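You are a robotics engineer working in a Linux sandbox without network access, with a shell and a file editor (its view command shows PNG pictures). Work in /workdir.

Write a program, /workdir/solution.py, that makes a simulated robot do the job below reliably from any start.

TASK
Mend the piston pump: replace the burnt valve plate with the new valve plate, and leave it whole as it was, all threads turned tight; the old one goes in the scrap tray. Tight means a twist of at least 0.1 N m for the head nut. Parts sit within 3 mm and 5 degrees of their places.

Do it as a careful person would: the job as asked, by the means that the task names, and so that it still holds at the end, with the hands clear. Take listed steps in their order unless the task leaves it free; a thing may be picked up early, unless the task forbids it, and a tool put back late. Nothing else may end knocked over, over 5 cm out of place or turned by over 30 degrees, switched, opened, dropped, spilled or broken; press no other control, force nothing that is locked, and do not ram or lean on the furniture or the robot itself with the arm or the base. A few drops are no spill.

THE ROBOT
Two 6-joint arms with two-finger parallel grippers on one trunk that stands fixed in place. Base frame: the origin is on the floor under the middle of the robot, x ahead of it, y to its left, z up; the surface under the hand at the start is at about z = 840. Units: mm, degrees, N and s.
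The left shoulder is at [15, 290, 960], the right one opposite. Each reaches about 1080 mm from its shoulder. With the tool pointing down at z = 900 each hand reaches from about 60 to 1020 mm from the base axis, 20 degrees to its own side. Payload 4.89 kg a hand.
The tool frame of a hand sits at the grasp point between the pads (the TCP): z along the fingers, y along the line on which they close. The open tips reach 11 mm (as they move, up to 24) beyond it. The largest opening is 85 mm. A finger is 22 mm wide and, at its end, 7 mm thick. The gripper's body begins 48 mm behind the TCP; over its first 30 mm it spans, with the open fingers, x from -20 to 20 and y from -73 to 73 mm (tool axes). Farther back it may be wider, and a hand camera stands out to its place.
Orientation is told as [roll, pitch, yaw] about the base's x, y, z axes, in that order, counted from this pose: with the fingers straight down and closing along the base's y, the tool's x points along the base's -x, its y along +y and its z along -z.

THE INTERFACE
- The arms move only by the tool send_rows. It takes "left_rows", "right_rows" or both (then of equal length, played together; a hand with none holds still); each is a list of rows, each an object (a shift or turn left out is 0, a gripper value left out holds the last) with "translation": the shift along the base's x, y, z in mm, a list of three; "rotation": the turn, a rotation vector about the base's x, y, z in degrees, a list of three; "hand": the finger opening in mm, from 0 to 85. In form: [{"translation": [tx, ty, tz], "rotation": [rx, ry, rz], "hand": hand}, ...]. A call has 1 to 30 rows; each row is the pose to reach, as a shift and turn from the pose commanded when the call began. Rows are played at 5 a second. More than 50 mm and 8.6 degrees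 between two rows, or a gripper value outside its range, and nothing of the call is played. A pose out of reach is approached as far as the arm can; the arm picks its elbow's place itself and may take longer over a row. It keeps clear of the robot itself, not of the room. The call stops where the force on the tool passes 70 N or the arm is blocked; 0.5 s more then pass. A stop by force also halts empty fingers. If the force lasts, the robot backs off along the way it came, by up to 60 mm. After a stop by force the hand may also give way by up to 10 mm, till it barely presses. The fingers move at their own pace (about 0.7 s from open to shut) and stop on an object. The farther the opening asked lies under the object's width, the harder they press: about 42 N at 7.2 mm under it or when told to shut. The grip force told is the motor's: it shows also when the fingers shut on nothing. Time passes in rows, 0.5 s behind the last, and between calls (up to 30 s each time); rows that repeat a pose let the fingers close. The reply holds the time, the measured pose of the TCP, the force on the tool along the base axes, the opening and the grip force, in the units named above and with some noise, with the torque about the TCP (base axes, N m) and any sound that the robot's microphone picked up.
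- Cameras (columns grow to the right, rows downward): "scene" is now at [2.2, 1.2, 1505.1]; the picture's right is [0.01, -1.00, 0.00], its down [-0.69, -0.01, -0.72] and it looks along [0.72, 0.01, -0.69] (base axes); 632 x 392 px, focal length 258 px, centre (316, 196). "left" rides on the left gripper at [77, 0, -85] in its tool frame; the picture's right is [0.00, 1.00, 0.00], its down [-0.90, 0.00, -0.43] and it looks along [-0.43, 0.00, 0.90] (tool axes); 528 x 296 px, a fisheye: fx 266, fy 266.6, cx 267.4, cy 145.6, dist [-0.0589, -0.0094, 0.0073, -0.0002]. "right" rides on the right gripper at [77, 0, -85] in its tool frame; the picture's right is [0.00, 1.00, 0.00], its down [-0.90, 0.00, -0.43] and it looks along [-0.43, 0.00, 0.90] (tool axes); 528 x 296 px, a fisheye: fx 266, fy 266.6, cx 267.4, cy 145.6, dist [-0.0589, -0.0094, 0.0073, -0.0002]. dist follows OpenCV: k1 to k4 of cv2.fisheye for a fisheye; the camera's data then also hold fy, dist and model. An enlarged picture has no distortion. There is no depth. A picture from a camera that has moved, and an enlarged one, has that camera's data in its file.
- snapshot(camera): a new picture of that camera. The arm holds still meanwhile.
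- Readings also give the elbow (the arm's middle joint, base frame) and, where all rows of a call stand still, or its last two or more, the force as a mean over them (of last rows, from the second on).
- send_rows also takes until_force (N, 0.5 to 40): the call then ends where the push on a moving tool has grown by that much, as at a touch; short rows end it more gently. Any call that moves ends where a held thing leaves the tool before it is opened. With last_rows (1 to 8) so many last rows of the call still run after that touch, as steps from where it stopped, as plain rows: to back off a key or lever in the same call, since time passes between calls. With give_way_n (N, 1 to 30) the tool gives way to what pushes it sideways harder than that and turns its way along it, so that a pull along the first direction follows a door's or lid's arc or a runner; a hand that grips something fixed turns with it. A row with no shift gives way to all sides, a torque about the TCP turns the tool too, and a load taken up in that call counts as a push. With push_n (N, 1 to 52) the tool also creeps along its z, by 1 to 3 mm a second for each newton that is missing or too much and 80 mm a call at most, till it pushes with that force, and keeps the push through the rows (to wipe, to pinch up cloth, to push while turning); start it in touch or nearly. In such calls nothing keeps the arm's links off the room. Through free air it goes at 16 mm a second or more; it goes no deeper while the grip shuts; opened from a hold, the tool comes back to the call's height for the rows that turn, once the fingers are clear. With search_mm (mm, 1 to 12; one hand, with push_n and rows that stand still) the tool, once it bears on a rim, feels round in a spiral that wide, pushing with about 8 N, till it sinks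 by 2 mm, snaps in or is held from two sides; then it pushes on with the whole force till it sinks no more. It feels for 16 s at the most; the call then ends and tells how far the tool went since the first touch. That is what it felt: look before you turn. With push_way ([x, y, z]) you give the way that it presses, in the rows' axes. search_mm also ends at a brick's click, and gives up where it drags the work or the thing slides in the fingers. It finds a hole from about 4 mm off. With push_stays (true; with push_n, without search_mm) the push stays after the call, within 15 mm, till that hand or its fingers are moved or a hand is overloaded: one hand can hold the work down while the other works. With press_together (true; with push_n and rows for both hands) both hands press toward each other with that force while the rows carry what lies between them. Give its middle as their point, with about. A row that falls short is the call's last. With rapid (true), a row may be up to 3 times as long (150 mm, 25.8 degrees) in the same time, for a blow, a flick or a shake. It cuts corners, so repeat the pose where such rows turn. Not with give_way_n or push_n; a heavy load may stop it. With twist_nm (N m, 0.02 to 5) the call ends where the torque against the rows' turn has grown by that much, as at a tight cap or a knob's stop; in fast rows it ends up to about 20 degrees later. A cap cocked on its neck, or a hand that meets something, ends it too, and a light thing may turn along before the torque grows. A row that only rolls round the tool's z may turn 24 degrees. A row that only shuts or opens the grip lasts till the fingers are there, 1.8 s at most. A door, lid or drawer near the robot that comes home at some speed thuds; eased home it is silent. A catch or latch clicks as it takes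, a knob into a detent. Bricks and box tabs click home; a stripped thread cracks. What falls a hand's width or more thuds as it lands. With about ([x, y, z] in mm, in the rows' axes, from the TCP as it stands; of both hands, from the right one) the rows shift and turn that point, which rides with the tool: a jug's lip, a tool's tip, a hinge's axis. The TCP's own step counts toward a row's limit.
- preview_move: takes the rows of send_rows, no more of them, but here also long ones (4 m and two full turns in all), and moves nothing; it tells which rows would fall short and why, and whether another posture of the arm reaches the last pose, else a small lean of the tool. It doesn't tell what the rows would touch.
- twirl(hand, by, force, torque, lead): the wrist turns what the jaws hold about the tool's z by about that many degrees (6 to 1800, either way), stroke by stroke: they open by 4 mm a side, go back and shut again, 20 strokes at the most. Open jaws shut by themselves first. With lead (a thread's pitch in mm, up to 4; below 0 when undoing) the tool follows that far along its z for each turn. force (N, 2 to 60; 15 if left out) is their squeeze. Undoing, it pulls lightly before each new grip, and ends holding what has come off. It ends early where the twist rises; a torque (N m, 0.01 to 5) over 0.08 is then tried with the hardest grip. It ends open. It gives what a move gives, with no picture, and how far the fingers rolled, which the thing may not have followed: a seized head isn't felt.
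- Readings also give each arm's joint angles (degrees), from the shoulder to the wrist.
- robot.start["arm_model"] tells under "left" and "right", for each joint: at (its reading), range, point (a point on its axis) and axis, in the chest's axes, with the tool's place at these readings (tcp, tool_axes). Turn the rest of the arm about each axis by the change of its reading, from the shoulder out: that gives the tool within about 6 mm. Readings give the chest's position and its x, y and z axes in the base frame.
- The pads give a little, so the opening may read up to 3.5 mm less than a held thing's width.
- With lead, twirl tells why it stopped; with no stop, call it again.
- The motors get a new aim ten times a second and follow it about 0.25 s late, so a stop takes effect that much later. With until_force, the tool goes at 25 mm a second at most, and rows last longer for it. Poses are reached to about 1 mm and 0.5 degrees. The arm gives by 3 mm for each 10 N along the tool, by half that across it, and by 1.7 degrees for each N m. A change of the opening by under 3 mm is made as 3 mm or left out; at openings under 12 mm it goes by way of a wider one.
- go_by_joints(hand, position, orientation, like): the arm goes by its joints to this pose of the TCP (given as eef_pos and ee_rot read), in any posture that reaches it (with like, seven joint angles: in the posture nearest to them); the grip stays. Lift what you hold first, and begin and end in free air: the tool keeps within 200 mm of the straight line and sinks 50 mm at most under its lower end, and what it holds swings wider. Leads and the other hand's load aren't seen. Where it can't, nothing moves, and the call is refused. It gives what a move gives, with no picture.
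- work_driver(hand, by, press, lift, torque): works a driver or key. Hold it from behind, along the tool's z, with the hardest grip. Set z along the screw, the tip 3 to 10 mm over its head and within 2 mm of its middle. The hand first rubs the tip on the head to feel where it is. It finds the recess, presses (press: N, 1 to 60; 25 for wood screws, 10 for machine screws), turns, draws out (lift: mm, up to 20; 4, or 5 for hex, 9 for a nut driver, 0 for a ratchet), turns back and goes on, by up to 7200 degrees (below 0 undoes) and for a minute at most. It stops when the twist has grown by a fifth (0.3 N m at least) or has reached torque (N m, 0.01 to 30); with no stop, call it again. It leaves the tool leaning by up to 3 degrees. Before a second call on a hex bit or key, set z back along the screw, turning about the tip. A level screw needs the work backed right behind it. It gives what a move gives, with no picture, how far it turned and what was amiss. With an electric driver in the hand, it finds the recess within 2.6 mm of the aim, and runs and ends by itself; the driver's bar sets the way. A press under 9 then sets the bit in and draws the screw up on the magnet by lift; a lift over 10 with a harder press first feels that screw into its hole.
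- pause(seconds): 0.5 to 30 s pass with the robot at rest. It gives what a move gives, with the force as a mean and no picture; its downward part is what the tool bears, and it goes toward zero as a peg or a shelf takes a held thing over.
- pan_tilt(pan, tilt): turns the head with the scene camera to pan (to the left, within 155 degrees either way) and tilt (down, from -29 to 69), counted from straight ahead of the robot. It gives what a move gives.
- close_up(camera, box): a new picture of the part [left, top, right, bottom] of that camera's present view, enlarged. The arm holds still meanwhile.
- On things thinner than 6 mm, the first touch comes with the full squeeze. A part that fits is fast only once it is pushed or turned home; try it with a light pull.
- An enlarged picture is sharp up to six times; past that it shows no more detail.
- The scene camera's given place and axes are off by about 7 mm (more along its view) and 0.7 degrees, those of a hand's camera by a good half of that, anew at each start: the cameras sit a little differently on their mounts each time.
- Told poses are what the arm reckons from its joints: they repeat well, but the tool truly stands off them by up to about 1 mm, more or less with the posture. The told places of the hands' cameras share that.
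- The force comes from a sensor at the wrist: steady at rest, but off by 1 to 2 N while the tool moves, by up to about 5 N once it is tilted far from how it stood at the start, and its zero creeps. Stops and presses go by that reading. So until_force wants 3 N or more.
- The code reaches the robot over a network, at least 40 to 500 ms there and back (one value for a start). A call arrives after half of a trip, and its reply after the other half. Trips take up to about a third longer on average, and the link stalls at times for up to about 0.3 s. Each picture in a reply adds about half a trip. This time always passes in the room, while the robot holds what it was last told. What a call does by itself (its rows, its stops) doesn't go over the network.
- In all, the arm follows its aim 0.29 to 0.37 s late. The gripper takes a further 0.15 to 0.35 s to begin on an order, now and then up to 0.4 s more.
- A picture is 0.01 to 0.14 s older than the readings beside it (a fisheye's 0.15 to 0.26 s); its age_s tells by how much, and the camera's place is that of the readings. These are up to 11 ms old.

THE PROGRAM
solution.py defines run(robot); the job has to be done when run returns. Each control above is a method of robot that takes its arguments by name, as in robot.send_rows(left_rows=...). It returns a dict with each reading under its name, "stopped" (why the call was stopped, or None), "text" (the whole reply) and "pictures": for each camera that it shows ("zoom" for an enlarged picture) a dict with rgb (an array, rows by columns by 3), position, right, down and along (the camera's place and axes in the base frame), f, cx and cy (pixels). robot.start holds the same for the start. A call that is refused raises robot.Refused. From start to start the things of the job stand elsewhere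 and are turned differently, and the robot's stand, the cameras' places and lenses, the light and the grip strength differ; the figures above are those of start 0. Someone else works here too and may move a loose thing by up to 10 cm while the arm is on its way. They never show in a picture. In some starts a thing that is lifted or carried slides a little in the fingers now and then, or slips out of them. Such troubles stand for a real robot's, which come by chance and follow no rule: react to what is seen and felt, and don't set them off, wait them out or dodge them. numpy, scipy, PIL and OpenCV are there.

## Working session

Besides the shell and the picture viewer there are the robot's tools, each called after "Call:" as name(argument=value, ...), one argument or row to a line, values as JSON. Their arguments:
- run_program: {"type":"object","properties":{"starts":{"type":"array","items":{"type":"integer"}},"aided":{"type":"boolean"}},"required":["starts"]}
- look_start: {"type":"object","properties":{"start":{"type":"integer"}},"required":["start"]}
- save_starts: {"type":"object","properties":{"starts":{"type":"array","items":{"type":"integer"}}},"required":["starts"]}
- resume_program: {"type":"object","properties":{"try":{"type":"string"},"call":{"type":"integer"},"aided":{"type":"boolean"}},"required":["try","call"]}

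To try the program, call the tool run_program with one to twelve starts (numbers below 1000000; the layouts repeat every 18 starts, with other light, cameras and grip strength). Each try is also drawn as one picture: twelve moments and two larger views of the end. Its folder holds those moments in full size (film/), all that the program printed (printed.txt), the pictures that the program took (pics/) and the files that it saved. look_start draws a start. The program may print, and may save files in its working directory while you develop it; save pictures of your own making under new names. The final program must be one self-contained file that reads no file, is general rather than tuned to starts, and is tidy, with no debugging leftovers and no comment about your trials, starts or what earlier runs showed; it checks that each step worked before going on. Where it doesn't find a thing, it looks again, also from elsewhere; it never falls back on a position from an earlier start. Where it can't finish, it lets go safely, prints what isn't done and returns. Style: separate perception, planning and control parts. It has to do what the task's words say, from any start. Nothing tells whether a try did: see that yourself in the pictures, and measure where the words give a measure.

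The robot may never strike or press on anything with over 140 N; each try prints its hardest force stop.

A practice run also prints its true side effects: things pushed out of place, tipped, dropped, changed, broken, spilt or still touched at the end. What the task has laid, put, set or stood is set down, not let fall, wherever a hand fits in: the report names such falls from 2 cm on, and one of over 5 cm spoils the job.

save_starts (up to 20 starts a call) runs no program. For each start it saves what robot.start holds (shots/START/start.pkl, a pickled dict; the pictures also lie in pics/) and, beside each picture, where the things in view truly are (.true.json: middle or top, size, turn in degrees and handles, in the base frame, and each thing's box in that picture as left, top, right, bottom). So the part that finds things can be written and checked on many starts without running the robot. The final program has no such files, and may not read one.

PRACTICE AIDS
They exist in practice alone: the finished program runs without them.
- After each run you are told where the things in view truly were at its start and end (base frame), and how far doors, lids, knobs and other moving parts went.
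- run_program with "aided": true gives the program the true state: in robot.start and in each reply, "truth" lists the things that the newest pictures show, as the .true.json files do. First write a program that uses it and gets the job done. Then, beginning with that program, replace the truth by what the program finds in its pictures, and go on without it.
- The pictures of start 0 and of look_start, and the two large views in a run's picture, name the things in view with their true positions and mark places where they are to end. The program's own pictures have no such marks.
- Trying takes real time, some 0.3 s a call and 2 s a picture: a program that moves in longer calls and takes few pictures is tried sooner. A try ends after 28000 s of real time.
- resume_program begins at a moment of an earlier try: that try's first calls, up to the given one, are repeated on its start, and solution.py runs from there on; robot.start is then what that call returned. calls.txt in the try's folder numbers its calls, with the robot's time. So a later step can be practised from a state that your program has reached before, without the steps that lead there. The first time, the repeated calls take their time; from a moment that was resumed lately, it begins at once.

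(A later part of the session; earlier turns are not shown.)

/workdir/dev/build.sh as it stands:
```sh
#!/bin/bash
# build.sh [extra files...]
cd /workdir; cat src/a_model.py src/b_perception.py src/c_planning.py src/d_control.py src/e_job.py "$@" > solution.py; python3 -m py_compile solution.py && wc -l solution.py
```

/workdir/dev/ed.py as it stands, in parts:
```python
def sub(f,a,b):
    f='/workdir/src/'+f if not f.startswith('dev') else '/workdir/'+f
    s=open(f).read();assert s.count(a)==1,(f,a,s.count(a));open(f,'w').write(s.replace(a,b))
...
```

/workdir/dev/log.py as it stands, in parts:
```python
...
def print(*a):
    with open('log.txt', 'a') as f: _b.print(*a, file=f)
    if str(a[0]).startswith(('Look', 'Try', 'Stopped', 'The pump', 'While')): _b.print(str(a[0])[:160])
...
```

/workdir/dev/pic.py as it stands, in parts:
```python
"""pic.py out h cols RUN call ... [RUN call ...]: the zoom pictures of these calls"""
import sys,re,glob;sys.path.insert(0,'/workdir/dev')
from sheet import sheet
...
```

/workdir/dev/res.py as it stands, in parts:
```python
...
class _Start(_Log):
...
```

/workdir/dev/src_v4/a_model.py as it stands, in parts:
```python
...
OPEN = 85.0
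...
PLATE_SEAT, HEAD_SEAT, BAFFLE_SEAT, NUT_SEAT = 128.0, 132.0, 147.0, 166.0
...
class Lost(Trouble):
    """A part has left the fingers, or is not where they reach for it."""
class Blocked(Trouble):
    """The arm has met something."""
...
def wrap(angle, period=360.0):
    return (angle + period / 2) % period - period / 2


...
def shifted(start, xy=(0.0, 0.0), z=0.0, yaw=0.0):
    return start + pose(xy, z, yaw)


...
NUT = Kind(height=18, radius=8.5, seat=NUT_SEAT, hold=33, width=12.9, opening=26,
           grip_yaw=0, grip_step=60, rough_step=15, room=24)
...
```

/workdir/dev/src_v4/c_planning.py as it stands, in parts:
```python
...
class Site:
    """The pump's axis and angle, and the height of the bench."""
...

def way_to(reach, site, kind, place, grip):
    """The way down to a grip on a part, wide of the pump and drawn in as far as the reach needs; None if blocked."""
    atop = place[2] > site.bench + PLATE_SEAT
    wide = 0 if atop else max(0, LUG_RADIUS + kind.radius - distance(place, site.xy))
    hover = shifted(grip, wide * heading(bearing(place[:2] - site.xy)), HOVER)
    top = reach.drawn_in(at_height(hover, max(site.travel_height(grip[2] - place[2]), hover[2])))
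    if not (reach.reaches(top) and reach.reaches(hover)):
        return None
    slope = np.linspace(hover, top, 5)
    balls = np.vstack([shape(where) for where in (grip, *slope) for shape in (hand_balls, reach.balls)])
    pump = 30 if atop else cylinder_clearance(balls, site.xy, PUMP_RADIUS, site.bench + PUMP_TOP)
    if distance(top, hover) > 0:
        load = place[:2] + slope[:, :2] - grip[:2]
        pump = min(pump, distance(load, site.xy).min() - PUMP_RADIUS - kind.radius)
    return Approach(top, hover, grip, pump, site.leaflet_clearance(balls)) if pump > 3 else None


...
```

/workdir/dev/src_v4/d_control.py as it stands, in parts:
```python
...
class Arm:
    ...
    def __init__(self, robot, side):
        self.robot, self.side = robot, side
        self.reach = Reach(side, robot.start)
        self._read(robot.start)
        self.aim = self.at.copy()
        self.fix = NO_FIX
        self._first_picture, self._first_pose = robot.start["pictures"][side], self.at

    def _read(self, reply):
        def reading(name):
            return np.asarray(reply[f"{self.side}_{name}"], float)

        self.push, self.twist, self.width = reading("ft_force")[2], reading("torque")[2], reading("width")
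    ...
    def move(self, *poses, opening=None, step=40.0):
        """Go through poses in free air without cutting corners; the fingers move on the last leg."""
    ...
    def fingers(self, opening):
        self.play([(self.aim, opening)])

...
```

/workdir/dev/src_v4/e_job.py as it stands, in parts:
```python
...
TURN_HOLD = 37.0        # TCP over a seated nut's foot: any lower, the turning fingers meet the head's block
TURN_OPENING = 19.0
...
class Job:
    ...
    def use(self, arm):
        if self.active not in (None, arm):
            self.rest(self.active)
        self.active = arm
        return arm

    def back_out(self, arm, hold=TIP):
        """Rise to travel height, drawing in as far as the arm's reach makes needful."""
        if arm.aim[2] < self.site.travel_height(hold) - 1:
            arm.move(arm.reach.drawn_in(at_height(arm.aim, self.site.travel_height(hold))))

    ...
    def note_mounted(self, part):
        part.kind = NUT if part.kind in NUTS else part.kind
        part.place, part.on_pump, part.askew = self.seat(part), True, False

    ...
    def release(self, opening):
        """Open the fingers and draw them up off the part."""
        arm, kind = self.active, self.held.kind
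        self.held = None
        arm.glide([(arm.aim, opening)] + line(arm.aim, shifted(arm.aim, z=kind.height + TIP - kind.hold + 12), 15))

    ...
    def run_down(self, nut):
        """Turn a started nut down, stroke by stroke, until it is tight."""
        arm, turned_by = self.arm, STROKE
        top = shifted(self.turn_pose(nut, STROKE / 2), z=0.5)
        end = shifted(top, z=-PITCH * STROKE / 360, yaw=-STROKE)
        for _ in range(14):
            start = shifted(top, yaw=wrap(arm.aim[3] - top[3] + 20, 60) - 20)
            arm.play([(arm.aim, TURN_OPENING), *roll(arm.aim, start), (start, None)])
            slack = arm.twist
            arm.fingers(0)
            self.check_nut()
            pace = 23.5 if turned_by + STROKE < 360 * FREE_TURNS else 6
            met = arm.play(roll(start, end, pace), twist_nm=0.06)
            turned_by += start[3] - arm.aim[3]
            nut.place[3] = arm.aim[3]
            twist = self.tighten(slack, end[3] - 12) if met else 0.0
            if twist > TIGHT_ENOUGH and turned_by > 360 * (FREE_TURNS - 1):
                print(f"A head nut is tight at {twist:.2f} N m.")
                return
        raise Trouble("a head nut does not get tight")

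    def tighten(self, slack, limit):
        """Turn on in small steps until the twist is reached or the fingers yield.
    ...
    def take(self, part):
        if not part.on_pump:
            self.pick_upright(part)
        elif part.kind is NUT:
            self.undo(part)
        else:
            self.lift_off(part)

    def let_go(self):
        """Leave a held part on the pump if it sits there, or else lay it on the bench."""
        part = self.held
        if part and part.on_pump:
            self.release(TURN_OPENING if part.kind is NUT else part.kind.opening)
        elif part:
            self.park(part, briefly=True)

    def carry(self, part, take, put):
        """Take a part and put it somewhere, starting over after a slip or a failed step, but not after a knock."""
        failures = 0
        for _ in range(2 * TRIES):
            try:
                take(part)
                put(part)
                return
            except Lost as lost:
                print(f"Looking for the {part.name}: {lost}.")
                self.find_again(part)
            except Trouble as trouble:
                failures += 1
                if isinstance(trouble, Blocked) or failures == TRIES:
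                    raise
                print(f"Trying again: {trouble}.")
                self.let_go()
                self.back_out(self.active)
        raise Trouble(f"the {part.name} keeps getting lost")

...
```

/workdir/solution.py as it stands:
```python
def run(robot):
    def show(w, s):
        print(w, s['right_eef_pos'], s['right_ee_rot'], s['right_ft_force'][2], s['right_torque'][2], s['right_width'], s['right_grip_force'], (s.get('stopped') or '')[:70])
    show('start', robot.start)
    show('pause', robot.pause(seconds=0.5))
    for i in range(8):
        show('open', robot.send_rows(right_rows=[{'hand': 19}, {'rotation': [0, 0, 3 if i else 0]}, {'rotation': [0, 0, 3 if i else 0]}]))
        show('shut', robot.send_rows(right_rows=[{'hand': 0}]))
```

```bash
cd /workdir && cat dev/ed.py dev/full.py dev/stud.py && python3 - <<'E'
import sys; sys.path.insert(0,'/workdir/dev')
from ed import *
sub('d_control.py','''            self.aim = self.at.copy()
            if not ("twist_nm" in guards and "torque grew" in stop):
                raise (Lost if "left the tool" in stop else Blocked)(stop)
''','''            self.aim = self.at.copy()
            if "left the tool" in stop:
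                self._read(self.robot.pause(seconds=1.5))       # the fingers are still running shut
                self.fingers(min(self.width + 12, OPEN))
                raise Lost("it has slipped from the fingers")
            if not ("twist_nm" in guards and "torque grew" in stop):
                raise Blocked(stop)
''')
sub('e_job.py','''            try:
                take(part)
                put(part)
''','''            try:
                if failures:
                    self.let_go()
                    self.back_out(self.active)
                take(part)
                put(part)
''')
sub('e_job.py','''                print(f"Trying again: {trouble}.")
                self.let_go()
                self.back_out(self.active)
''','''                print(f"Trying again: {trouble}.")
''')
sub('e_job.py','''            start = shifted(top, yaw=wrap(arm.aim[3] - top[3] + 20, 60) - 20)
''','''            start = shifted(top, yaw=wrap(nut.place[3] - top[3] + 20, 60) - 20)
''')
sub('e_job.py','''            nut.place[3] = arm.aim[3]
            twist = self.tighten(slack, end[3] - 12) if met else 0.0
''','''            twist = self.tighten(slack, end[3] - 12) if met else 0.0
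            nut.place[3] = arm.aim[3] + overrun(arm.width)
''')
sub('c_planning.py','''def way_to(reach, site''','''def overrun(width):
    """By how much fingers that are spread to this width have turned on past a nut's flats."""
    return 30 - np.degrees(np.arccos(np.clip(width / NUT.width * np.cos(np.pi / 6), np.cos(np.pi / 6), 1)))


def way_to(reach, site''')
E
dev/build.sh; python3 -c "
import solution as s
print([round(s.overrun(w),1) for w in (12.4,12.9,13.2,13.6,14,14.4,14.8,15.2)])"
```

```text
def sub(f,a,b):
    f='/workdir/src/'+f if not f.startswith('dev') else '/workdir/'+f
    s=open(f).read();assert s.count(a)==1,(f,a,s.count(a));open(f,'w').write(s.replace(a,b))
def cut(f,a,b,new):
    f='/workdir/src/'+f
    s=open(f).read();i=s.index(a);j=s.index(b,i) if b else len(s);open(f,'w').write(s[:i]+new+s[j:])
_run=run
def run(robot):
    robot=_Log(robot)
    st=Job.steps
    def steps(self):
        def w(what,how):
            def f():
                print('==',what);how()
                if 'find' not in what: _truth(robot,'valve','oil','pad','nut','tray')
            return f
        return [(a,w(a,b)) for a,b in st(self)]
    Job.steps=steps
    try: _run(robot)
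    finally: Job.steps=st
def run(robot):
    """dev: let each nut slip once, upright, somewhere over the pump or on its way, then go on as the program would"""
    rng=np.random.default_rng(int(abs(robot.start['left_eef_pos'][0])*10))
    robot=_Log(robot);job=Job(robot);park=job.park;done=[]
    def tip(part,briefly=False):
        if briefly or part in done: return park(part,briefly)
        done.append(part);arm,site=job.active,job.site
        d=part.booked[0,:2]-part.home;k=rng.choice([0,rng.uniform(3,15),rng.uniform(15,40),rng.uniform(15,40),rng.uniform(40,110)])
        up=at_height(arm.aim,site.travel_height(NUT.hold));arm.move(up)
        job.held=None
        if k:
            w=shifted(up,k*d/np.linalg.norm(d),yaw=-150);job.held=part;job.go(w);job.held=None;arm.fingers(17)
        else:
            rows=roll(arm.aim,shifted(arm.aim,yaw=-150));arm.play([(rows[0][0],17),*rows[1:]])
        print('DROP',round(k),np.round(arm.aim))
        raise Lost('dev drop %d'%k)
    job.park=tip
    for what,how in job.steps()[:8]:
        try: print('==',what);how();_truth(robot,'nut')
        except (Trouble,robot.Refused) as e: print('Stopped: %s'%e);_truth(robot,'nut');job.withdraw()
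    job.withdraw()
1711 solution.py
[np.float64(0.0), np.float64(0.0), np.float64(2.4), np.float64(5.9), np.float64(10.0), np.float64(15.2), np.float64(23.5), np.float64(30.0)]
```

```bash
cd /workdir && ls dev shots | head -120 | tr '\n' ' '; grep -l "arm_model\|pickle" dev/*.py | tr '\n' ' '; ls dev/res* 2>/dev/null && head -40 dev/res*.py
```

```text
dev: br.py brief.sh build.sh cam.py cfg.py chk.py chk0.py cont.py corr0.npy ed.py exp1.py exp2.py fits.py full.py harness.py lay.py lays.py lib0.py lib1.py lib2.py log.py mkstate.py mont.py nutset.py o.png o2.png per.py per_old.py pic.py res.py ring.py room_test.py sheet.py solution_v1.py solution_v2.py solution_v3.py solution_v4.py src_ctx3 src_ctx5 src_ctx8 src_v4 state.py stud.py sum.py t1.py t10.py t11.py t12.py t13.py t14.py t14_after.txt t14_before.txt t15.py t16.py t17.py t18.py t19.py t19_new.txt t19_old.txt t2.py t20.py t21.py t22.py t23.py t24.py t25.py t26.py t27.py t28.py t29.py t3.py t4.py t5.py t6.py t7.py t8.py t9.py test1.py test2.py test3.py test4.py tip.py  shots: 0 1 10 11 12 13 14 15 16 17 1800 1801 1802 1803 1804 1805 1806 1807 1808 1809 1810 1811 1812 1813 1814 1815 1816 1817 1818 1819 1820 1821 1822 1823 1824 dev/exp1.py dev/harness.py dev/lay.py dev/nutset.py dev/res.py dev/solution_v1.py dev/solution_v2.py dev/solution_v3.py dev/solution_v4.py dev/t12.py dev/t13.py dev/t14.py dev/t16.py dev/t26.py dev/t28.py dev/t5.py dev/t6.py dev/t7.py dev/res.py
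def _resume(robot):
    s=min(_STATES,key=lambda s:np.linalg.norm(np.subtract(robot.start[{'l':'left','r':'right'}[s['at'][0]]+'_eef_pos'],s['at'][1])))
    job=Job(robot);print('RESUME',s['run'])
    arms={a.side[0]:a for a in job.arms};job.arm=arms[s['side']]
    for a in job.arms:
        if a is job.arm: a.fix=np.array(s['fix'])
        elif s['helper']: a.fix=np.array(s['helper'])
    job.site=site=Site(np.array(s['site'][:2]),s['site'][3],s['site'][2]-HEAD_SEAT)
    act=job.use(arms[s['at'][0]]);back=act.aim.copy();job.rest(act)
    view=View(robot.snapshot(camera='scene')['pictures']['scene']);seen=find_pump(view);tray=find_tray(view,seen,350)
    job.tray=tray[0]+site.xy-seen,tray[1];job.layout=Layout(view,seen,site,job.tray)
    for part,home in zip(job.parts,site.studs()+[site.xy]*4):
        part.home=home;job.note_mounted(part)
    job.look_at_tray()
    for nut,p in zip(job.nuts,s['parked']): nut.place,nut.on_pump=pose(p,p[2]-9.7,0),False
    job.use(act);job.go(back)
    nut=job.nuts[s['n']];nut.on_pump=False
    return job,nut
class _Start(_Log):
    def __init__(s,r):
        _Log.__init__(s,r);s.start=dict(r.start);s.start['pictures']={k:r.snapshot(camera=k)['pictures'][k] for k in ('left','right')}
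        s.start.setdefault('arm_model',_MODEL)
_MODEL={'left': {'point': [[60.0, 420.0, 0.0]]}, 'right': {'point': [[60.0, -420.0, 0.0]]}}
```

Call:
save_starts(
  starts=[724,725],
)

```text
shots/724: start.pkl, pics/000_scene.true.json, pics/000_right.true.json, pics/000_left.true.json
shots/725: start.pkl, pics/000_scene.true.json, pics/000_right.true.json, pics/000_left.true.json
```

```bash
cd /workdir && cat > dev/two.py <<'E'
def run(robot):
    robot=_Start(robot);job=Job(robot);arm=job.arm=job.use(job.arms[1])
    if arm.at[2]<950:
        job.site=Site(np.array([725.,-100]),180,840)
        try: arm.move(shifted(arm.aim,z=25),step=10);_b.print('no slip')
        except Lost as e: _b.print('lost',e,arm.width)
        job.back_out(arm);_b.print('out',arm.at,arm.width)
    else:
        job.site=Site(np.array([725.,-100]),180,arm.at[2]-NUT_SEAT-TURN_HOLD)
        nut=job.nuts[0];nut.home=arm.at[:2].copy();job.note_mounted(nut);job.held=nut
        nut.place[3]=arm.at[3]
        globals()['FREE_TURNS']=1
        job.run_down(nut);job.release(TURN_OPENING)
E
dev/build.sh dev/log.py dev/res.py dev/two.py
```

```text
1788 solution.py
```

Call:
resume_program(
  try="063_start724",
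  call=212,
)

```text
start 724: the program ran to its end; ended at 737 s after 12 calls; force stops 0; side effects: none; picture: runs/067_start724/film.png
truly, at the start (base frame, mm): valve plate middle [908.0, -38.0, 857.0], turned 76.0 degrees; pad head middle [725.0, -100.0, 1000.0], turned 180.0 degrees; head nut middle [697.0, -134.0, 1015.0], turned 180.0 degrees; head nut middle [753.0, -134.0, 1015.0], turned 180.0 degrees; head nut middle [759.0, -72.0, 1015.0], turned 180.0 degrees; head nut middle [691.0, -72.0, 1015.0], turned 180.0 degrees; burnt valve plate middle [725.0, -100.0, 983.0], turned 180.0 degrees; scrap top [542.0, -25.0, 846.0], turned 180.0 degrees; vice jaw middle [260.0, -90.0, 910.0], slid to 0.0 (shut 0.0, open 80.0)
truly, at the end (base frame, mm): valve plate middle [724.0, -100.0, 983.0], turned 180.0 degrees; pad head middle [724.0, -100.0, 1000.0], turned 180.0 degrees; head nut middle [411.0, -471.0, 849.0], turned -104.0 degrees; head nut middle [753.0, -134.0, 1015.0], turned 65.0 degrees; head nut middle [505.0, -351.0, 849.0], turned -105.0 degrees; head nut middle [417.0, -405.0, 849.0], turned -105.0 degrees; burnt valve plate middle [544.0, -26.0, 861.0], turned -165.0 degrees; scrap top [542.0, -25.0, 846.0], turned 180.0 degrees; piston pump leaflet middle [816.0, -355.0, 947.0], turned 160.0 degrees; scrap tray middle [542.0, -25.0, 856.0], turned 180.0 degrees; spare ring pliers grip middle [1021.0, -358.0, 845.0], turned to -0.0 degrees (shut 0.0, open 9.0); spare ring pliers middle [1056.0, -351.0, 845.0], turned 78.0 degrees
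truly, parts that move: vice jaw slides from 0 (shut) to 80 (open) mm: 0 at the start, 0 to 0 on the way, 0 at the end; spare ring pliers grip turns from 0 (shut) to 9 (open) degrees: -0 at the start, -0 to -0 on the way, -0 at the end
```

Call:
resume_program(
  try="063_start725",
  call=163,
)

```text
start 725: the program crashed; ended at 638 s after 6 calls; force stops 0; side effects: none; picture: runs/068_start725/film.png
truly, at the start (base frame, mm): valve plate middle [903.0, -64.0, 857.0], turned -22.0 degrees; pad head middle [725.0, -100.0, 1000.0], turned 180.0 degrees; head nut middle [697.0, -134.0, 1015.0], turned 180.0 degrees; head nut middle [753.0, -134.0, 1015.0], turned 180.0 degrees; head nut middle [759.0, -72.0, 1015.0], turned 180.0 degrees; head nut middle [691.0, -72.0, 1015.0], turned 180.0 degrees; burnt valve plate middle [725.0, -100.0, 983.0], turned 180.0 degrees; scrap top [542.0, -25.0, 846.0], turned 180.0 degrees; vice jaw middle [260.0, -90.0, 910.0], slid to 0.0 (shut 0.0, open 80.0)
truly, at the end (base frame, mm): valve plate middle [726.0, -100.0, 983.0], turned -180.0 degrees; oil baffle middle [530.0, -165.0, 847.0], turned -165.0 degrees; pad head middle [366.0, -526.0, 868.0], turned 105.0 degrees; head nut middle [486.0, -405.0, 849.0], turned -105.0 degrees; head nut middle [371.0, -280.0, 849.0], turned -105.0 degrees; head nut middle [440.0, -220.0, 849.0], turned -105.0 degrees; head nut middle [366.0, -340.0, 849.0], turned -105.0 degrees; burnt valve plate middle [544.0, -26.0, 861.0], turned -165.0 degrees; scrap top [542.0, -25.0, 846.0], turned 180.0 degrees; scrap tray middle [542.0, -25.0, 856.0], turned 180.0 degrees; piston pump leaflet middle [769.0, -302.0, 947.0], turned -179.0 degrees; vice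 jaw middle [260.0, -90.0, 910.0], slid to 0.0 (shut 0.0, open 80.0); vice screw bar middle [185.0, -90.0, 886.0], turned to 0.0 degrees (shut 0.0, open 200.0)
truly, parts that move: vice jaw slides from 0 (shut) to 80 (open) mm: 0 at the start, 0 to 0 on the way, 0 at the end; spare ring pliers grip turns from 0 (shut) to 9 (open) degrees: -0 at the start, -0 to -0 on the way, -0 at the end; vice screw bar turns from 0 (shut) to 200 (open) degrees: 0 at the start, 0 to 0 on the way, 0 at the end; left carton flap turns from 0 (shut) to 190 (open) degrees: 100 at the start, 100 to 100 on the way, 100 at the end
no slip
Traceback (most recent call last):
  File "solution.py", line 1782, in run
    job.back_out(arm);_b.print('out',arm.at,arm.width)
    ~~~~~~~~~~~~^^^^^
  File "solution.py", line 1056, in back_out
    arm.move(arm.reach.drawn_in(at_height(arm.aim, self.site.travel_height(hold))))
    ~~~~~~~~^^^^^^^^^^^^^^^^^^^^^^^^^^^^^^^^^^^^^^^^^^^^^^^^^^^^^^^^^^^^^^^^^^^^^^^
  File "solution.py", line 944, in move
    self.glide(rows)
    ~~~~~~~~~~^^^^^^
  File "solution.py", line 924, in glide
    if self.play(rows, **guards):
       ~~~~~~~~~^^^^^^^^^^^^^^^^
  File "solution.py", line 920, in play
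    return any(self._send(rows[i:i + 30], guards) for i in range(0, len(rows), 30))
  File "solution.py", line 920, in <genexpr>
    return any(self._send(rows[i:i + 30], guards) for i in range(0, len(rows), 30))
               ~~~~~~~~~~^^^^^^^^^^^^^^^^^^^^^^^^
  File "solution.py", line 913, in _send
    raise Lost("it has slipped from the fingers")
<run_path>.Lost: it has slipped from the fingers
```

```bash
cd /workdir && cut -c1-200 runs/066_start724/log.txt; cut -c1-220 runs/067_start725/log.txt
```

```text
cut: runs/066_start724/log.txt: No such file or directory
cut: runs/067_start725/log.txt: No such file or directory
```

```bash
cd /workdir && cut -c1-200 runs/067_start724/log.txt; cut -c1-220 runs/068_start725/log.txt
```

```text
1 724.1 r run_down 5 [753.0, -135.2, 1044.4] [-0.2, 0.1, 136.0] F [0.1, -0.9, -0.4] Tz 0.0 w 18.8 0   real 3
2 725.5 r fingers<run_down 1 [753.4, -134.8, 1044.5] [-0.3, 0.1, 136.0] F [2.1, 0.7, -0.5] Tz 0.01 w 14.8 31   real 5
3 727.2 r run_down 30 [753.3, -134.8, 1044.4] [-0.3, 0.1, 114.5] F [-0.3, -0.6, 0.1] Tz -0.03 w 14.4 30 TWIST  real 8
4 728.9 r run_down 3 [753.5, -134.6, 1044.4] [0.0, 0.0, 130.2] F [-0.1, -0.7, 0.0] Tz 0.01 w 19.2 0   real 11
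5 730.3 r fingers<run_down 1 [753.5, -134.6, 1044.5] [0.0, 0.0, 130.2] F [0.3, -0.3, 0.2] Tz 0.05 w 13.2 31   real 13
6 731.1 r run_down 30 [753.5, -134.6, 1044.5] [-0.1, 0.0, 129.8] F [0.1, -0.3, -0.7] Tz -0.18 w 12.8 31 TWIST  real 16
7 732.5 r tighten<run_down 3 [753.5, -134.6, 1044.5] [0.0, 0.0, 128.2] F [-0.7, -1.0, 0.1] Tz 0.17 w 13.2 31   real 20
8 733.9 r tighten<run_down 3 [753.5, -134.7, 1044.5] [-0.1, 0.0, 125.5] F [0.0, -1.0, 0.2] Tz 0.17 w 13.2 31   real 24
9 735.2 r tighten<run_down 3 [753.5, -134.7, 1044.5] [-0.1, 0.0, 123.1] F [-0.1, -1.2, 0.1] Tz 0.2 w 13.2 31   real 28
A head nut is tight at 0.16 N m.
10 737.0 r release 3 [753.6, -134.6, 1066.5] [-0.1, 0.0, 122.6] F [-0.1, -0.6, -0.6] Tz -0.01 w 19.2 0   real 30
1 633.3 r move 3 [531.1, -165.6, 890.6] [0.2, 0.0, 15.2] F [-0.6, -0.8, -0.2] Tz -0.01 w 40.4 2   real 5
2 634.3 r move<back_out 5 [530.9, -165.6, 900.4] [0.2, -0.1, 15.3] F [0.1, -1.1, -1.0] Tz 0.0 w 0.0 34 stopped in row 1 (right hand): the held thing left the tool; the commanded pose is now the measured one  real 5
3 pause move<back_out {'seconds': 1.5} real 8
4 638.1 r fingers<move<back_out 1 [531.0, -165.6, 900.3] [0.2, 0.0, 15.2] F [0.0, -1.4, -1.2] Tz 0.0 w 12.0 0   real 9
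```

```bash
cd /workdir && dev/build.sh && cp solution.py dev/solution_v5.py && cp -r src dev/src_v5 && awk 'length>120' solution.py | wc -l
```

```text
1711 solution.py
0
```

Call:
run_program(
  starts=[911,912,913,914,915,916,917,904,905,901,908,910],
)

```text
start 911: the program ran to its end; ended at 1103 s after 358 calls; force stops 0; side effects: none; picture: runs/069_start911/film.png
truly, at the start (base frame, mm): valve plate middle [928.0, 6.0, 857.0], turned -104.0 degrees; pad head middle [725.0, 0.0, 1000.0], turned 180.0 degrees; head nut middle [697.0, -34.0, 1015.0], turned -180.0 degrees; head nut middle [753.0, -34.0, 1015.0], turned -180.0 degrees; head nut middle [759.0, 28.0, 1015.0], turned -180.0 degrees; head nut middle [691.0, 28.0, 1015.0], turned -180.0 degrees; burnt valve plate middle [725.0, 0.0, 983.0], turned -180.0 degrees; scrap top [542.0, 75.0, 846.0], turned 180.0 degrees; vice jaw middle [260.0, 10.0, 910.0], slid to 0.0 (shut 0.0, open 80.0); scrap tray middle [542.0, 75.0, 856.0], turned 180.0 degrees; vice screw bar middle [185.0, 10.0, 886.0], turned to 0.0 degrees (shut 0.0, open 200.0)
truly, at the end (base frame, mm): valve plate middle [725.0, 0.0, 983.0], turned -180.0 degrees; pad head middle [725.0, 0.0, 1000.0], turned 180.0 degrees; head nut middle [697.0, -34.0, 1015.0], turned 111.0 degrees; head nut middle [753.0, -34.0, 1015.0], turned 114.0 degrees; head nut middle [759.0, 28.0, 1015.0], turned 60.0 degrees; head nut middle [691.0, 28.0, 1015.0], turned 119.0 degrees; burnt valve plate middle [542.0, 77.0, 861.0], turned 157.0 degrees; scrap top [542.0, 75.0, 846.0], turned 180.0 degrees; left carton flap middle [613.0, -775.0, 1081.0], turned to 100.0 degrees (shut 0.0, open 190.0)
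truly, parts that move: vice jaw slides from 0 (shut) to 80 (open) mm: 0 at the start, 0 to 0 on the way, 0 at the end; vice screw bar turns from 0 (shut) to 200 (open) degrees: 0 at the start, 0 to 0 on the way, 0 at the end; left carton flap turns from 0 (shut) to 190 (open) degrees: 100 at the start, 100 to 100 on the way, 100 at the end; spare ring pliers grip turns from 0 (shut) to 9 (open) degrees: -0 at the start, -0 to -0 on the way, -0 at the end
Looking for the new valve plate: it has slipped from the fingers.
A head nut is tight at 0.15 N m.
A head nut is tight at 0.18 N m.
A head nut is tight at 0.16 N m.
A head nut is tight at 0.18 N m.
The pump is mended.

start 912: the program ran to its end; ended at 1097 s after 348 calls; force stops 0; side effects: none; picture: runs/069_start912/film.png
truly, at the start (base frame, mm): valve plate middle [985.0, -28.0, 857.0], turned -62.0 degrees; pad head middle [725.0, -100.0, 1000.0], turned 180.0 degrees; head nut middle [697.0, -134.0, 1015.0], turned 180.0 degrees; head nut middle [753.0, -134.0, 1015.0], turned 180.0 degrees; head nut middle [759.0, -72.0, 1015.0], turned 180.0 degrees; head nut middle [691.0, -72.0, 1015.0], turned 180.0 degrees; burnt valve plate middle [725.0, -100.0, 983.0], turned 180.0 degrees; scrap top [542.0, -25.0, 846.0], turned 180.0 degrees; vice jaw middle [260.0, -90.0, 910.0], slid to 0.0 (shut 0.0, open 80.0)
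truly, at the end (base frame, mm): valve plate middle [725.0, -100.0, 983.0], turned 180.0 degrees; pad head middle [725.0, -100.0, 1000.0], turned 180.0 degrees; head nut middle [697.0, -134.0, 1015.0], turned 148.0 degrees; head nut middle [753.0, -134.0, 1015.0], turned 34.0 degrees; head nut middle [759.0, -72.0, 1015.0], turned 35.0 degrees; head nut middle [691.0, -72.0, 1015.0], turned 41.0 degrees; burnt valve plate middle [542.0, -26.0, 861.0], turned -165.0 degrees; scrap top [542.0, -25.0, 846.0], turned 180.0 degrees
truly, parts that move: vice jaw slides from 0 (shut) to 80 (open) mm: 0 at the start, 0 to 0 on the way, 0 at the end; spare ring pliers grip turns from 0 (shut) to 9 (open) degrees: -0 at the start, -0 to -0 on the way, -0 at the end; vice screw bar turns from 0 (shut) to 200 (open) degrees: 0 at the start, 0 to 0 on the way, 0 at the end; left carton flap turns from 0 (shut) to 190 (open) degrees: 100 at the start, 100 to 100 on the way, 100 at the end
A head nut is tight at 0.17 N m.
A head nut is tight at 0.18 N m.
A head nut is tight at 0.17 N m.
A head nut is tight at 0.16 N m.
The pump is mended.

start 913: the program ran to its end; ended at 1081 s after 338 calls; force stops 0; side effects: none; picture: runs/069_start913/film.png
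truly, at the start (base frame, mm): valve plate middle [989.0, 526.0, 857.0], turned -106.0 degrees; pad head middle [795.0, 230.0, 1000.0], turned -135.0 degrees; head nut middle [799.0, 186.0, 1015.0], turned -135.0 degrees; head nut middle [839.0, 226.0, 1015.0], turned -135.0 degrees; head nut middle [799.0, 274.0, 1015.0], turned -135.0 degrees; head nut middle [752.0, 226.0, 1015.0], turned -135.0 degrees; burnt valve plate middle [795.0, 230.0, 983.0], turned -135.0 degrees; scrap top [613.0, 153.0, 846.0], turned -135.0 degrees; vice jaw middle [459.0, -92.0, 910.0], slid to 0.0 (shut 0.0, open 80.0); vice screw bar middle [406.0, -145.0, 886.0], turned to 0.0 degrees (shut 0.0, open 200.0)
truly, at the end (base frame, mm): valve plate middle [796.0, 230.0, 983.0], turned -135.0 degrees; pad head middle [796.0, 230.0, 1000.0], turned -135.0 degrees; head nut middle [799.0, 186.0, 1015.0], turned 69.0 degrees; head nut middle [839.0, 226.0, 1015.0], turned 76.0 degrees; head nut middle [799.0, 274.0, 1015.0], turned 137.0 degrees; head nut middle [752.0, 226.0, 1015.0], turned 74.0 degrees; burnt valve plate middle [614.0, 154.0, 861.0], turned 176.0 degrees; scrap top [613.0, 153.0, 846.0], turned -135.0 degrees
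truly, parts that move: vice jaw slides from 0 (shut) to 80 (open) mm: 0 at the start, 0 to 0 on the way, 0 at the end; vice screw bar turns from 0 (shut) to 200 (open) degrees: 0 at the start, 0 to 0 on the way, 0 at the end; spare ring pliers grip turns from 0 (shut) to 9 (open) degrees: -0 at the start, -0 to -0 on the way, -0 at the end
A head nut is tight at 0.15 N m.
A head nut is tight at 0.18 N m.
A head nut is tight at 0.18 N m.
A head nut is tight at 0.18 N m.
The pump is mended.

start 914: the program ran to its end; ended at 1119 s after 402 calls; force stops 0; side effects: none; picture: runs/069_start914/film.png
truly, at the start (base frame, mm): valve plate middle [888.0, 60.0, 857.0], turned -161.0 degrees; pad head middle [725.0, 0.0, 1000.0], turned 180.0 degrees; head nut middle [697.0, -34.0, 1015.0], turned 180.0 degrees; head nut middle [753.0, -34.0, 1015.0], turned 180.0 degrees; head nut middle [759.0, 28.0, 1015.0], turned 180.0 degrees; head nut middle [691.0, 28.0, 1015.0], turned 180.0 degrees; burnt valve plate middle [725.0, 0.0, 983.0], turned 180.0 degrees; scrap top [542.0, 75.0, 846.0], turned 180.0 degrees; vice jaw middle [260.0, 10.0, 910.0], slid to 0.0 (shut 0.0, open 80.0); scrap tray middle [542.0, 75.0, 856.0], turned 180.0 degrees
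truly, at the end (base frame, mm): valve plate middle [725.0, 0.0, 983.0], turned -180.0 degrees; pad head middle [725.0, 0.0, 1000.0], turned 179.0 degrees; head nut middle [697.0, -34.0, 1015.0], turned 52.0 degrees; head nut middle [753.0, -34.0, 1015.0], turned -5.0 degrees; head nut middle [759.0, 28.0, 1015.0], turned 58.0 degrees; head nut middle [691.0, 28.0, 1015.0], turned 119.0 degrees; burnt valve plate middle [544.0, 78.0, 861.0], turned 158.0 degrees; scrap top [542.0, 75.0, 846.0], turned 180.0 degrees; left carton flap middle [613.0, -775.0, 1081.0], turned to 100.0 degrees (shut 0.0, open 190.0)
truly, parts that move: vice jaw slides from 0 (shut) to 80 (open) mm: 0 at the start, 0 to 0 on the way, 0 at the end; left carton flap turns from 0 (shut) to 190 (open) degrees: 100 at the start, 100 to 100 on the way, 100 at the end; spare ring pliers grip turns from 0 (shut) to 9 (open) degrees: -0 at the start, -0 to -0 on the way, -0 at the end; vice screw bar turns from 0 (shut) to 200 (open) degrees: 0 at the start, 0 to 0 on the way, 0 at the end
A head nut is tight at 0.18 N m.
A head nut is tight at 0.17 N m.
A head nut is tight at 0.15 N m.
A head nut is tight at 0.15 N m.
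The pump is mended.

start 915: the program ran to its end; ended at 1084 s after 365 calls; force stops 0; side effects: none; picture: runs/069_start915/film.png
truly, at the start (base frame, mm): valve plate middle [915.0, -70.0, 857.0], turned 136.0 degrees; pad head middle [725.0, -100.0, 1000.0], turned 180.0 degrees; head nut middle [697.0, -134.0, 1015.0], turned 180.0 degrees; head nut middle [753.0, -134.0, 1015.0], turned 180.0 degrees; head nut middle [759.0, -72.0, 1015.0], turned 180.0 degrees; head nut middle [691.0, -72.0, 1015.0], turned 180.0 degrees; burnt valve plate middle [725.0, -100.0, 983.0], turned 180.0 degrees; scrap top [542.0, -25.0, 846.0], turned 180.0 degrees; scrap tray middle [542.0, -25.0, 856.0], turned 180.0 degrees; vice jaw middle [260.0, -90.0, 910.0], slid to 0.0 (shut 0.0, open 80.0)
truly, at the end (base frame, mm): valve plate middle [725.0, -100.0, 983.0], turned 180.0 degrees; pad head middle [725.0, -100.0, 1000.0], turned -180.0 degrees; head nut middle [697.0, -134.0, 1015.0], turned 88.0 degrees; head nut middle [753.0, -134.0, 1015.0], turned 8.0 degrees; head nut middle [759.0, -72.0, 1015.0], turned 94.0 degrees; head nut middle [691.0, -72.0, 1015.0], turned 96.0 degrees; burnt valve plate middle [543.0, -28.0, 861.0], turned -165.0 degrees; scrap top [542.0, -25.0, 846.0], turned 180.0 degrees
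truly, parts that move: vice jaw slides from 0 (shut) to 80 (open) mm: 0 at the start, 0 to 0 on the way, 0 at the end; spare ring pliers grip turns from 0 (shut) to 9 (open) degrees: -0 at the start, -0 to -0 on the way, -0 at the end; vice screw bar turns from 0 (shut) to 200 (open) degrees: 0 at the start, 0 to 0 on the way, 0 at the end
A head nut is tight at 0.15 N m.
A head nut is tight at 0.18 N m.
A head nut is tight at 0.16 N m.
A head nut is tight at 0.14 N m.
The pump is mended.

start 916: the program ran to its end; ended at 1165 s after 361 calls; force stops 0; side effects: none; picture: runs/069_start916/film.png
truly, at the start (base frame, mm): valve plate middle [923.0, -19.0, 857.0], turned -177.0 degrees; pad head middle [725.0, -100.0, 1000.0], turned 180.0 degrees; head nut middle [697.0, -134.0, 1015.0], turned 180.0 degrees; head nut middle [753.0, -134.0, 1015.0], turned 180.0 degrees; head nut middle [759.0, -72.0, 1015.0], turned 180.0 degrees; head nut middle [691.0, -72.0, 1015.0], turned 180.0 degrees; burnt valve plate middle [725.0, -100.0, 983.0], turned 180.0 degrees; scrap top [542.0, -25.0, 846.0], turned 180.0 degrees; vice jaw middle [260.0, -90.0, 910.0], slid to 0.0 (shut 0.0, open 80.0)
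truly, at the end (base frame, mm): valve plate middle [724.0, -100.0, 983.0], turned -180.0 degrees; pad head middle [725.0, -100.0, 1000.0], turned 180.0 degrees; head nut middle [697.0, -134.0, 1015.0], turned 89.0 degrees; head nut middle [753.0, -134.0, 1015.0], turned 29.0 degrees; head nut middle [759.0, -72.0, 1015.0], turned 36.0 degrees; head nut middle [691.0, -72.0, 1015.0], turned 98.0 degrees; burnt valve plate middle [544.0, -26.0, 861.0], turned -165.0 degrees; scrap top [542.0, -25.0, 846.0], turned 180.0 degrees
truly, parts that move: vice jaw slides from 0 (shut) to 80 (open) mm: 0 at the start, 0 to 0 on the way, 0 at the end; spare ring pliers grip turns from 0 (shut) to 9 (open) degrees: -0 at the start, -0 to -0 on the way, -0 at the end; vice screw bar turns from 0 (shut) to 200 (open) degrees: 0 at the start, 0 to 0 on the way, 0 at the end; left carton flap turns from 0 (shut) to 190 (open) degrees: 100 at the start, 100 to 100 on the way, 100 at the end
A head nut is tight at 0.18 N m.
A head nut is tight at 0.18 N m.
A head nut is tight at 0.15 N m.
A head nut is tight at 0.16 N m.
The pump is mended.

start 917: the program ran to its end; ended at 1160 s after 366 calls; force stops 0; side effects: none; picture: runs/069_start917/film.png
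truly, at the start (base frame, mm): valve plate middle [960.0, 68.0, 857.0], turned 142.0 degrees; pad head middle [725.0, 0.0, 1000.0], turned 180.0 degrees; head nut middle [697.0, -34.0, 1015.0], turned -180.0 degrees; head nut middle [753.0, -34.0, 1015.0], turned -180.0 degrees; head nut middle [759.0, 28.0, 1015.0], turned -180.0 degrees; head nut middle [691.0, 28.0, 1015.0], turned -180.0 degrees; burnt valve plate middle [725.0, 0.0, 983.0], turned -180.0 degrees; scrap top [542.0, 75.0, 846.0], turned 180.0 degrees; vice jaw middle [260.0, 10.0, 910.0], slid to 0.0 (shut 0.0, open 80.0)
truly, at the end (base frame, mm): valve plate middle [724.0, 0.0, 983.0], turned -180.0 degrees; pad head middle [725.0, 0.0, 1000.0], turned 180.0 degrees; head nut middle [697.0, -34.0, 1015.0], turned 113.0 degrees; head nut middle [753.0, -34.0, 1015.0], turned 58.0 degrees; head nut middle [759.0, 28.0, 1015.0], turned 1.0 degrees; head nut middle [691.0, 28.0, 1015.0], turned 121.0 degrees; burnt valve plate middle [544.0, 77.0, 861.0], turned 158.0 degrees; scrap top [542.0, 75.0, 846.0], turned 180.0 degrees; left carton flap middle [613.0, -775.0, 1081.0], turned to 100.0 degrees (shut 0.0, open 190.0)
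truly, parts that move: vice jaw slides from 0 (shut) to 80 (open) mm: 0 at the start, 0 to 0 on the way, 0 at the end; left carton flap turns from 0 (shut) to 190 (open) degrees: 100 at the start, 100 to 100 on the way, 100 at the end; spare ring pliers grip turns from 0 (shut) to 9 (open) degrees: -0 at the start, -0 to -0 on the way, -0 at the end; vice screw bar turns from 0 (shut) to 200 (open) degrees: 0 at the start, 0 to 0 on the way, 0 at the end
A head nut is tight at 0.17 N m.
A head nut is tight at 0.17 N m.
A head nut is tight at 0.16 N m.
A head nut is tight at 0.16 N m.
The pump is mended.

start 904: the program ran to its end; ended at 1044 s after 343 calls; force stops 0; side effects: none; picture: runs/069_start904/film.png
truly, at the start (base frame, mm): valve plate middle [908.0, -38.0, 857.0], turned 76.0 degrees; pad head middle [725.0, -100.0, 1000.0], turned 180.0 degrees; head nut middle [697.0, -134.0, 1015.0], turned 180.0 degrees; head nut middle [753.0, -134.0, 1015.0], turned 180.0 degrees; burnt valve plate middle [725.0, -100.0, 983.0], turned 180.0 degrees; scrap top [542.0, -25.0, 846.0], turned 180.0 degrees; vice jaw middle [260.0, -90.0, 910.0], slid to 0.0 (shut 0.0, open 80.0); scrap tray middle [542.0, -25.0, 856.0], turned 180.0 degrees
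truly, at the end (base frame, mm): valve plate middle [724.0, -100.0, 983.0], turned 180.0 degrees; pad head middle [724.0, -100.0, 1000.0], turned 180.0 degrees; head nut middle [697.0, -134.0, 1015.0], turned 86.0 degrees; head nut middle [753.0, -134.0, 1015.0], turned 32.0 degrees; head nut middle [759.0, -72.0, 1015.0], turned 95.0 degrees; head nut middle [691.0, -72.0, 1015.0], turned 97.0 degrees; burnt valve plate middle [542.0, -24.0, 861.0], turned -165.0 degrees; scrap top [542.0, -25.0, 846.0], turned 180.0 degrees
truly, parts that move: vice jaw slides from 0 (shut) to 80 (open) mm: 0 at the start, 0 to 0 on the way, 0 at the end; spare ring pliers grip turns from 0 (shut) to 9 (open) degrees: -0 at the start, -0 to -0 on the way, -0 at the end; vice screw bar turns from 0 (shut) to 200 (open) degrees: 0 at the start, 0 to 0 on the way, 0 at the end
A head nut is tight at 0.15 N m.
A head nut is tight at 0.17 N m.
A head nut is tight at 0.14 N m.
A head nut is tight at 0.16 N m.
The pump is mended.

start 905: the program ran to its end; ended at 1066 s after 341 calls; force stops 0; side effects: none; picture: runs/069_start905/film.png
truly, at the start (base frame, mm): valve plate middle [903.0, -64.0, 857.0], turned -22.0 degrees; pad head middle [725.0, -100.0, 1000.0], turned 180.0 degrees; head nut middle [697.0, -134.0, 1015.0], turned 180.0 degrees; head nut middle [753.0, -134.0, 1015.0], turned 180.0 degrees; head nut middle [759.0, -72.0, 1015.0], turned 180.0 degrees; head nut middle [691.0, -72.0, 1015.0], turned 180.0 degrees; burnt valve plate middle [725.0, -100.0, 983.0], turned 180.0 degrees; scrap top [542.0, -25.0, 846.0], turned 180.0 degrees; scrap tray middle [542.0, -25.0, 856.0], turned 180.0 degrees; vice jaw middle [260.0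, -90.0, 910.0], slid to 0.0 (shut 0.0, open 80.0); piston pump leaflet middle [767.0, -302.0, 947.0], turned -179.0 degrees; vice screw bar middle [185.0, -90.0, 886.0], turned to 0.0 degrees (shut 0.0, open 200.0)
truly, at the end (base frame, mm): valve plate middle [725.0, -100.0, 983.0], turned 179.0 degrees; pad head middle [725.0, -100.0, 1000.0], turned 179.0 degrees; head nut middle [697.0, -134.0, 1015.0], turned 92.0 degrees; head nut middle [753.0, -134.0, 1015.0], turned 36.0 degrees; head nut middle [759.0, -72.0, 1015.0], turned 38.0 degrees; head nut middle [691.0, -72.0, 1015.0], turned 40.0 degrees; burnt valve plate middle [540.0, -23.0, 861.0], turned -164.0 degrees; scrap top [542.0, -25.0, 846.0], turned 180.0 degrees
truly, parts that move: vice jaw slides from 0 (shut) to 80 (open) mm: 0 at the start, 0 to 0 on the way, 0 at the end; vice screw bar turns from 0 (shut) to 200 (open) degrees: 0 at the start, 0 to 0 on the way, 0 at the end; spare ring pliers grip turns from 0 (shut) to 9 (open) degrees: -0 at the start, -0 to -0 on the way, -0 at the end
A head nut is tight at 0.16 N m.
A head nut is tight at 0.17 N m.
A head nut is tight at 0.16 N m.
A head nut is tight at 0.16 N m.
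The pump is mended.

start 901: the program ran to its end; ended at 1136 s after 375 calls; force stops 0; side effects: none; picture: runs/069_start901/film.png
truly, at the start (base frame, mm): valve plate middle [892.0, 67.0, 857.0], turned 78.0 degrees; pad head middle [725.0, 0.0, 1000.0], turned 180.0 degrees; head nut middle [697.0, -34.0, 1015.0], turned -180.0 degrees; head nut middle [753.0, -34.0, 1015.0], turned -180.0 degrees; head nut middle [759.0, 28.0, 1015.0], turned -180.0 degrees; head nut middle [691.0, 28.0, 1015.0], turned -180.0 degrees; burnt valve plate middle [725.0, 0.0, 983.0], turned -180.0 degrees; scrap top [542.0, 75.0, 846.0], turned 180.0 degrees; scrap tray middle [542.0, 75.0, 856.0], turned 180.0 degrees; vice jaw middle [260.0, 10.0, 910.0], slid to 0.0 (shut 0.0, open 80.0)
truly, at the end (base frame, mm): valve plate middle [725.0, 0.0, 983.0], turned 180.0 degrees; pad head middle [725.0, 0.0, 1000.0], turned 179.0 degrees; head nut middle [697.0, -34.0, 1015.0], turned 109.0 degrees; head nut middle [753.0, -34.0, 1015.0], turned 56.0 degrees; head nut middle [759.0, 28.0, 1015.0], turned 59.0 degrees; head nut middle [691.0, 28.0, 1015.0], turned 120.0 degrees; burnt valve plate middle [545.0, 82.0, 861.0], turned 158.0 degrees; scrap top [542.0, 75.0, 846.0], turned 180.0 degrees; left carton flap middle [613.0, -775.0, 1081.0], turned to 100.0 degrees (shut 0.0, open 190.0)
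truly, parts that move: vice jaw slides from 0 (shut) to 80 (open) mm: 0 at the start, 0 to 0 on the way, 0 at the end; left carton flap turns from 0 (shut) to 190 (open) degrees: 100 at the start, 100 to 100 on the way, 100 at the end; spare ring pliers grip turns from 0 (shut) to 9 (open) degrees: -0 at the start, -0 to -0 on the way, -0 at the end; vice screw bar turns from 0 (shut) to 200 (open) degrees: 0 at the start, 0 to 0 on the way, 0 at the end
A head nut is tight at 0.15 N m.
A head nut is tight at 0.18 N m.
A head nut is tight at 0.18 N m.
A head nut is tight at 0.16 N m.
The pump is mended.

start 908: the program ran to its end; ended at 889 s after 355 calls; force stops 0; side effects: none; picture: runs/069_start908/film.png
truly, at the start (base frame, mm): valve plate middle [787.0, 34.0, 857.0], turned -3.0 degrees; pad head middle [775.0, -100.0, 1000.0], turned 180.0 degrees; head nut middle [747.0, -134.0, 1015.0], turned -180.0 degrees; head nut middle [803.0, -134.0, 1015.0], turned -180.0 degrees; head nut middle [809.0, -72.0, 1015.0], turned -180.0 degrees; head nut middle [741.0, -72.0, 1015.0], turned -180.0 degrees; burnt valve plate middle [775.0, -100.0, 983.0], turned -180.0 degrees; scrap top [592.0, -25.0, 846.0], turned 180.0 degrees; vice jaw middle [310.0, -90.0, 910.0], slid to 0.0 (shut 0.0, open 80.0); scrap tray middle [592.0, -25.0, 856.0], turned 180.0 degrees; vice screw bar middle [235.0, -90.0, 886.0], turned to 0.0 degrees (shut 0.0, open 200.0)
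truly, at the end (base frame, mm): valve plate middle [774.0, -100.0, 983.0], turned 180.0 degrees; oil baffle middle [644.0, -135.0, 847.0], turned -164.0 degrees; pad head middle [491.0, -450.0, 868.0], turned 104.0 degrees; head nut middle [380.0, -395.0, 849.0], turned -106.0 degrees; head nut middle [410.0, -285.0, 849.0], turned -105.0 degrees; head nut middle [394.0, -525.0, 849.0], turned -106.0 degrees; head nut middle [430.0, -345.0, 849.0], turned -106.0 degrees; burnt valve plate middle [589.0, -23.0, 861.0], turned -165.0 degrees; scrap top [592.0, -25.0, 846.0], turned -180.0 degrees
truly, parts that move: vice jaw slides from 0 (shut) to 80 (open) mm: 0 at the start, 0 to 0 on the way, 0 at the end; vice screw bar turns from 0 (shut) to 200 (open) degrees: 0 at the start, 0 to 0 on the way, 0 at the end; spare ring pliers grip turns from 0 (shut) to 9 (open) degrees: -0 at the start, -0 to -0 on the way, -0 at the end; left carton flap turns from 0 (shut) to 190 (open) degrees: 100 at the start, 100 to 100 on the way, 100 at the end
Trying again: the oil baffle could not be picked up.
Trying again: the oil baffle could not be picked up.
Trying again: the oil baffle could not be picked up.
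Stopped: the oil baffle could not be picked up. Not done: fit the oil baffle; fit the head; screw on the head nut; screw on the head nut; screw on the head nut; screw on the head nut; inspect the work.

start 910: the program ran to its end; ended at 1056 s after 340 calls; force stops 0; side effects: none; picture: runs/069_start910/film.png
truly, at the start (base frame, mm): valve plate middle [885.0, 11.0, 857.0], turned -58.0 degrees; pad head middle [725.0, 0.0, 1000.0], turned 180.0 degrees; head nut middle [697.0, -34.0, 1015.0], turned 180.0 degrees; head nut middle [753.0, -34.0, 1015.0], turned 180.0 degrees; head nut middle [759.0, 28.0, 1015.0], turned 180.0 degrees; head nut middle [691.0, 28.0, 1015.0], turned 180.0 degrees; burnt valve plate middle [725.0, 0.0, 983.0], turned 180.0 degrees; scrap top [542.0, 75.0, 846.0], turned 180.0 degrees; vice jaw middle [260.0, 10.0, 910.0], slid to 0.0 (shut 0.0, open 80.0); vice screw bar middle [185.0, 10.0, 886.0], turned to 0.0 degrees (shut 0.0, open 200.0)
truly, at the end (base frame, mm): valve plate middle [724.0, 0.0, 983.0], turned 180.0 degrees; pad head middle [725.0, -1.0, 1000.0], turned 180.0 degrees; head nut middle [697.0, -34.0, 1015.0], turned 109.0 degrees; head nut middle [753.0, -34.0, 1015.0], turned 55.0 degrees; head nut middle [759.0, 28.0, 1015.0], turned 59.0 degrees; head nut middle [691.0, 28.0, 1015.0], turned 120.0 degrees; burnt valve plate middle [543.0, 78.0, 861.0], turned 158.0 degrees; scrap top [542.0, 75.0, 846.0], turned 180.0 degrees; left carton flap middle [613.0, -775.0, 1081.0], turned to 100.0 degrees (shut 0.0, open 190.0)
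truly, parts that move: vice jaw slides from 0 (shut) to 80 (open) mm: 0 at the start, 0 to 0 on the way, 0 at the end; vice screw bar turns from 0 (shut) to 200 (open) degrees: 0 at the start, 0 to 0 on the way, 0 at the end; left carton flap turns from 0 (shut) to 190 (open) degrees: 100 at the start, 100 to 100 on the way, 100 at the end; spare ring pliers grip turns from 0 (shut) to 9 (open) degrees: -0 at the start, -0 to -0 on the way, -0 at the end
A head nut is tight at 0.18 N m.
A head nut is tight at 0.16 N m.
A head nut is tight at 0.20 N m.
A head nut is tight at 0.14 N m.
The pump is mended.
```

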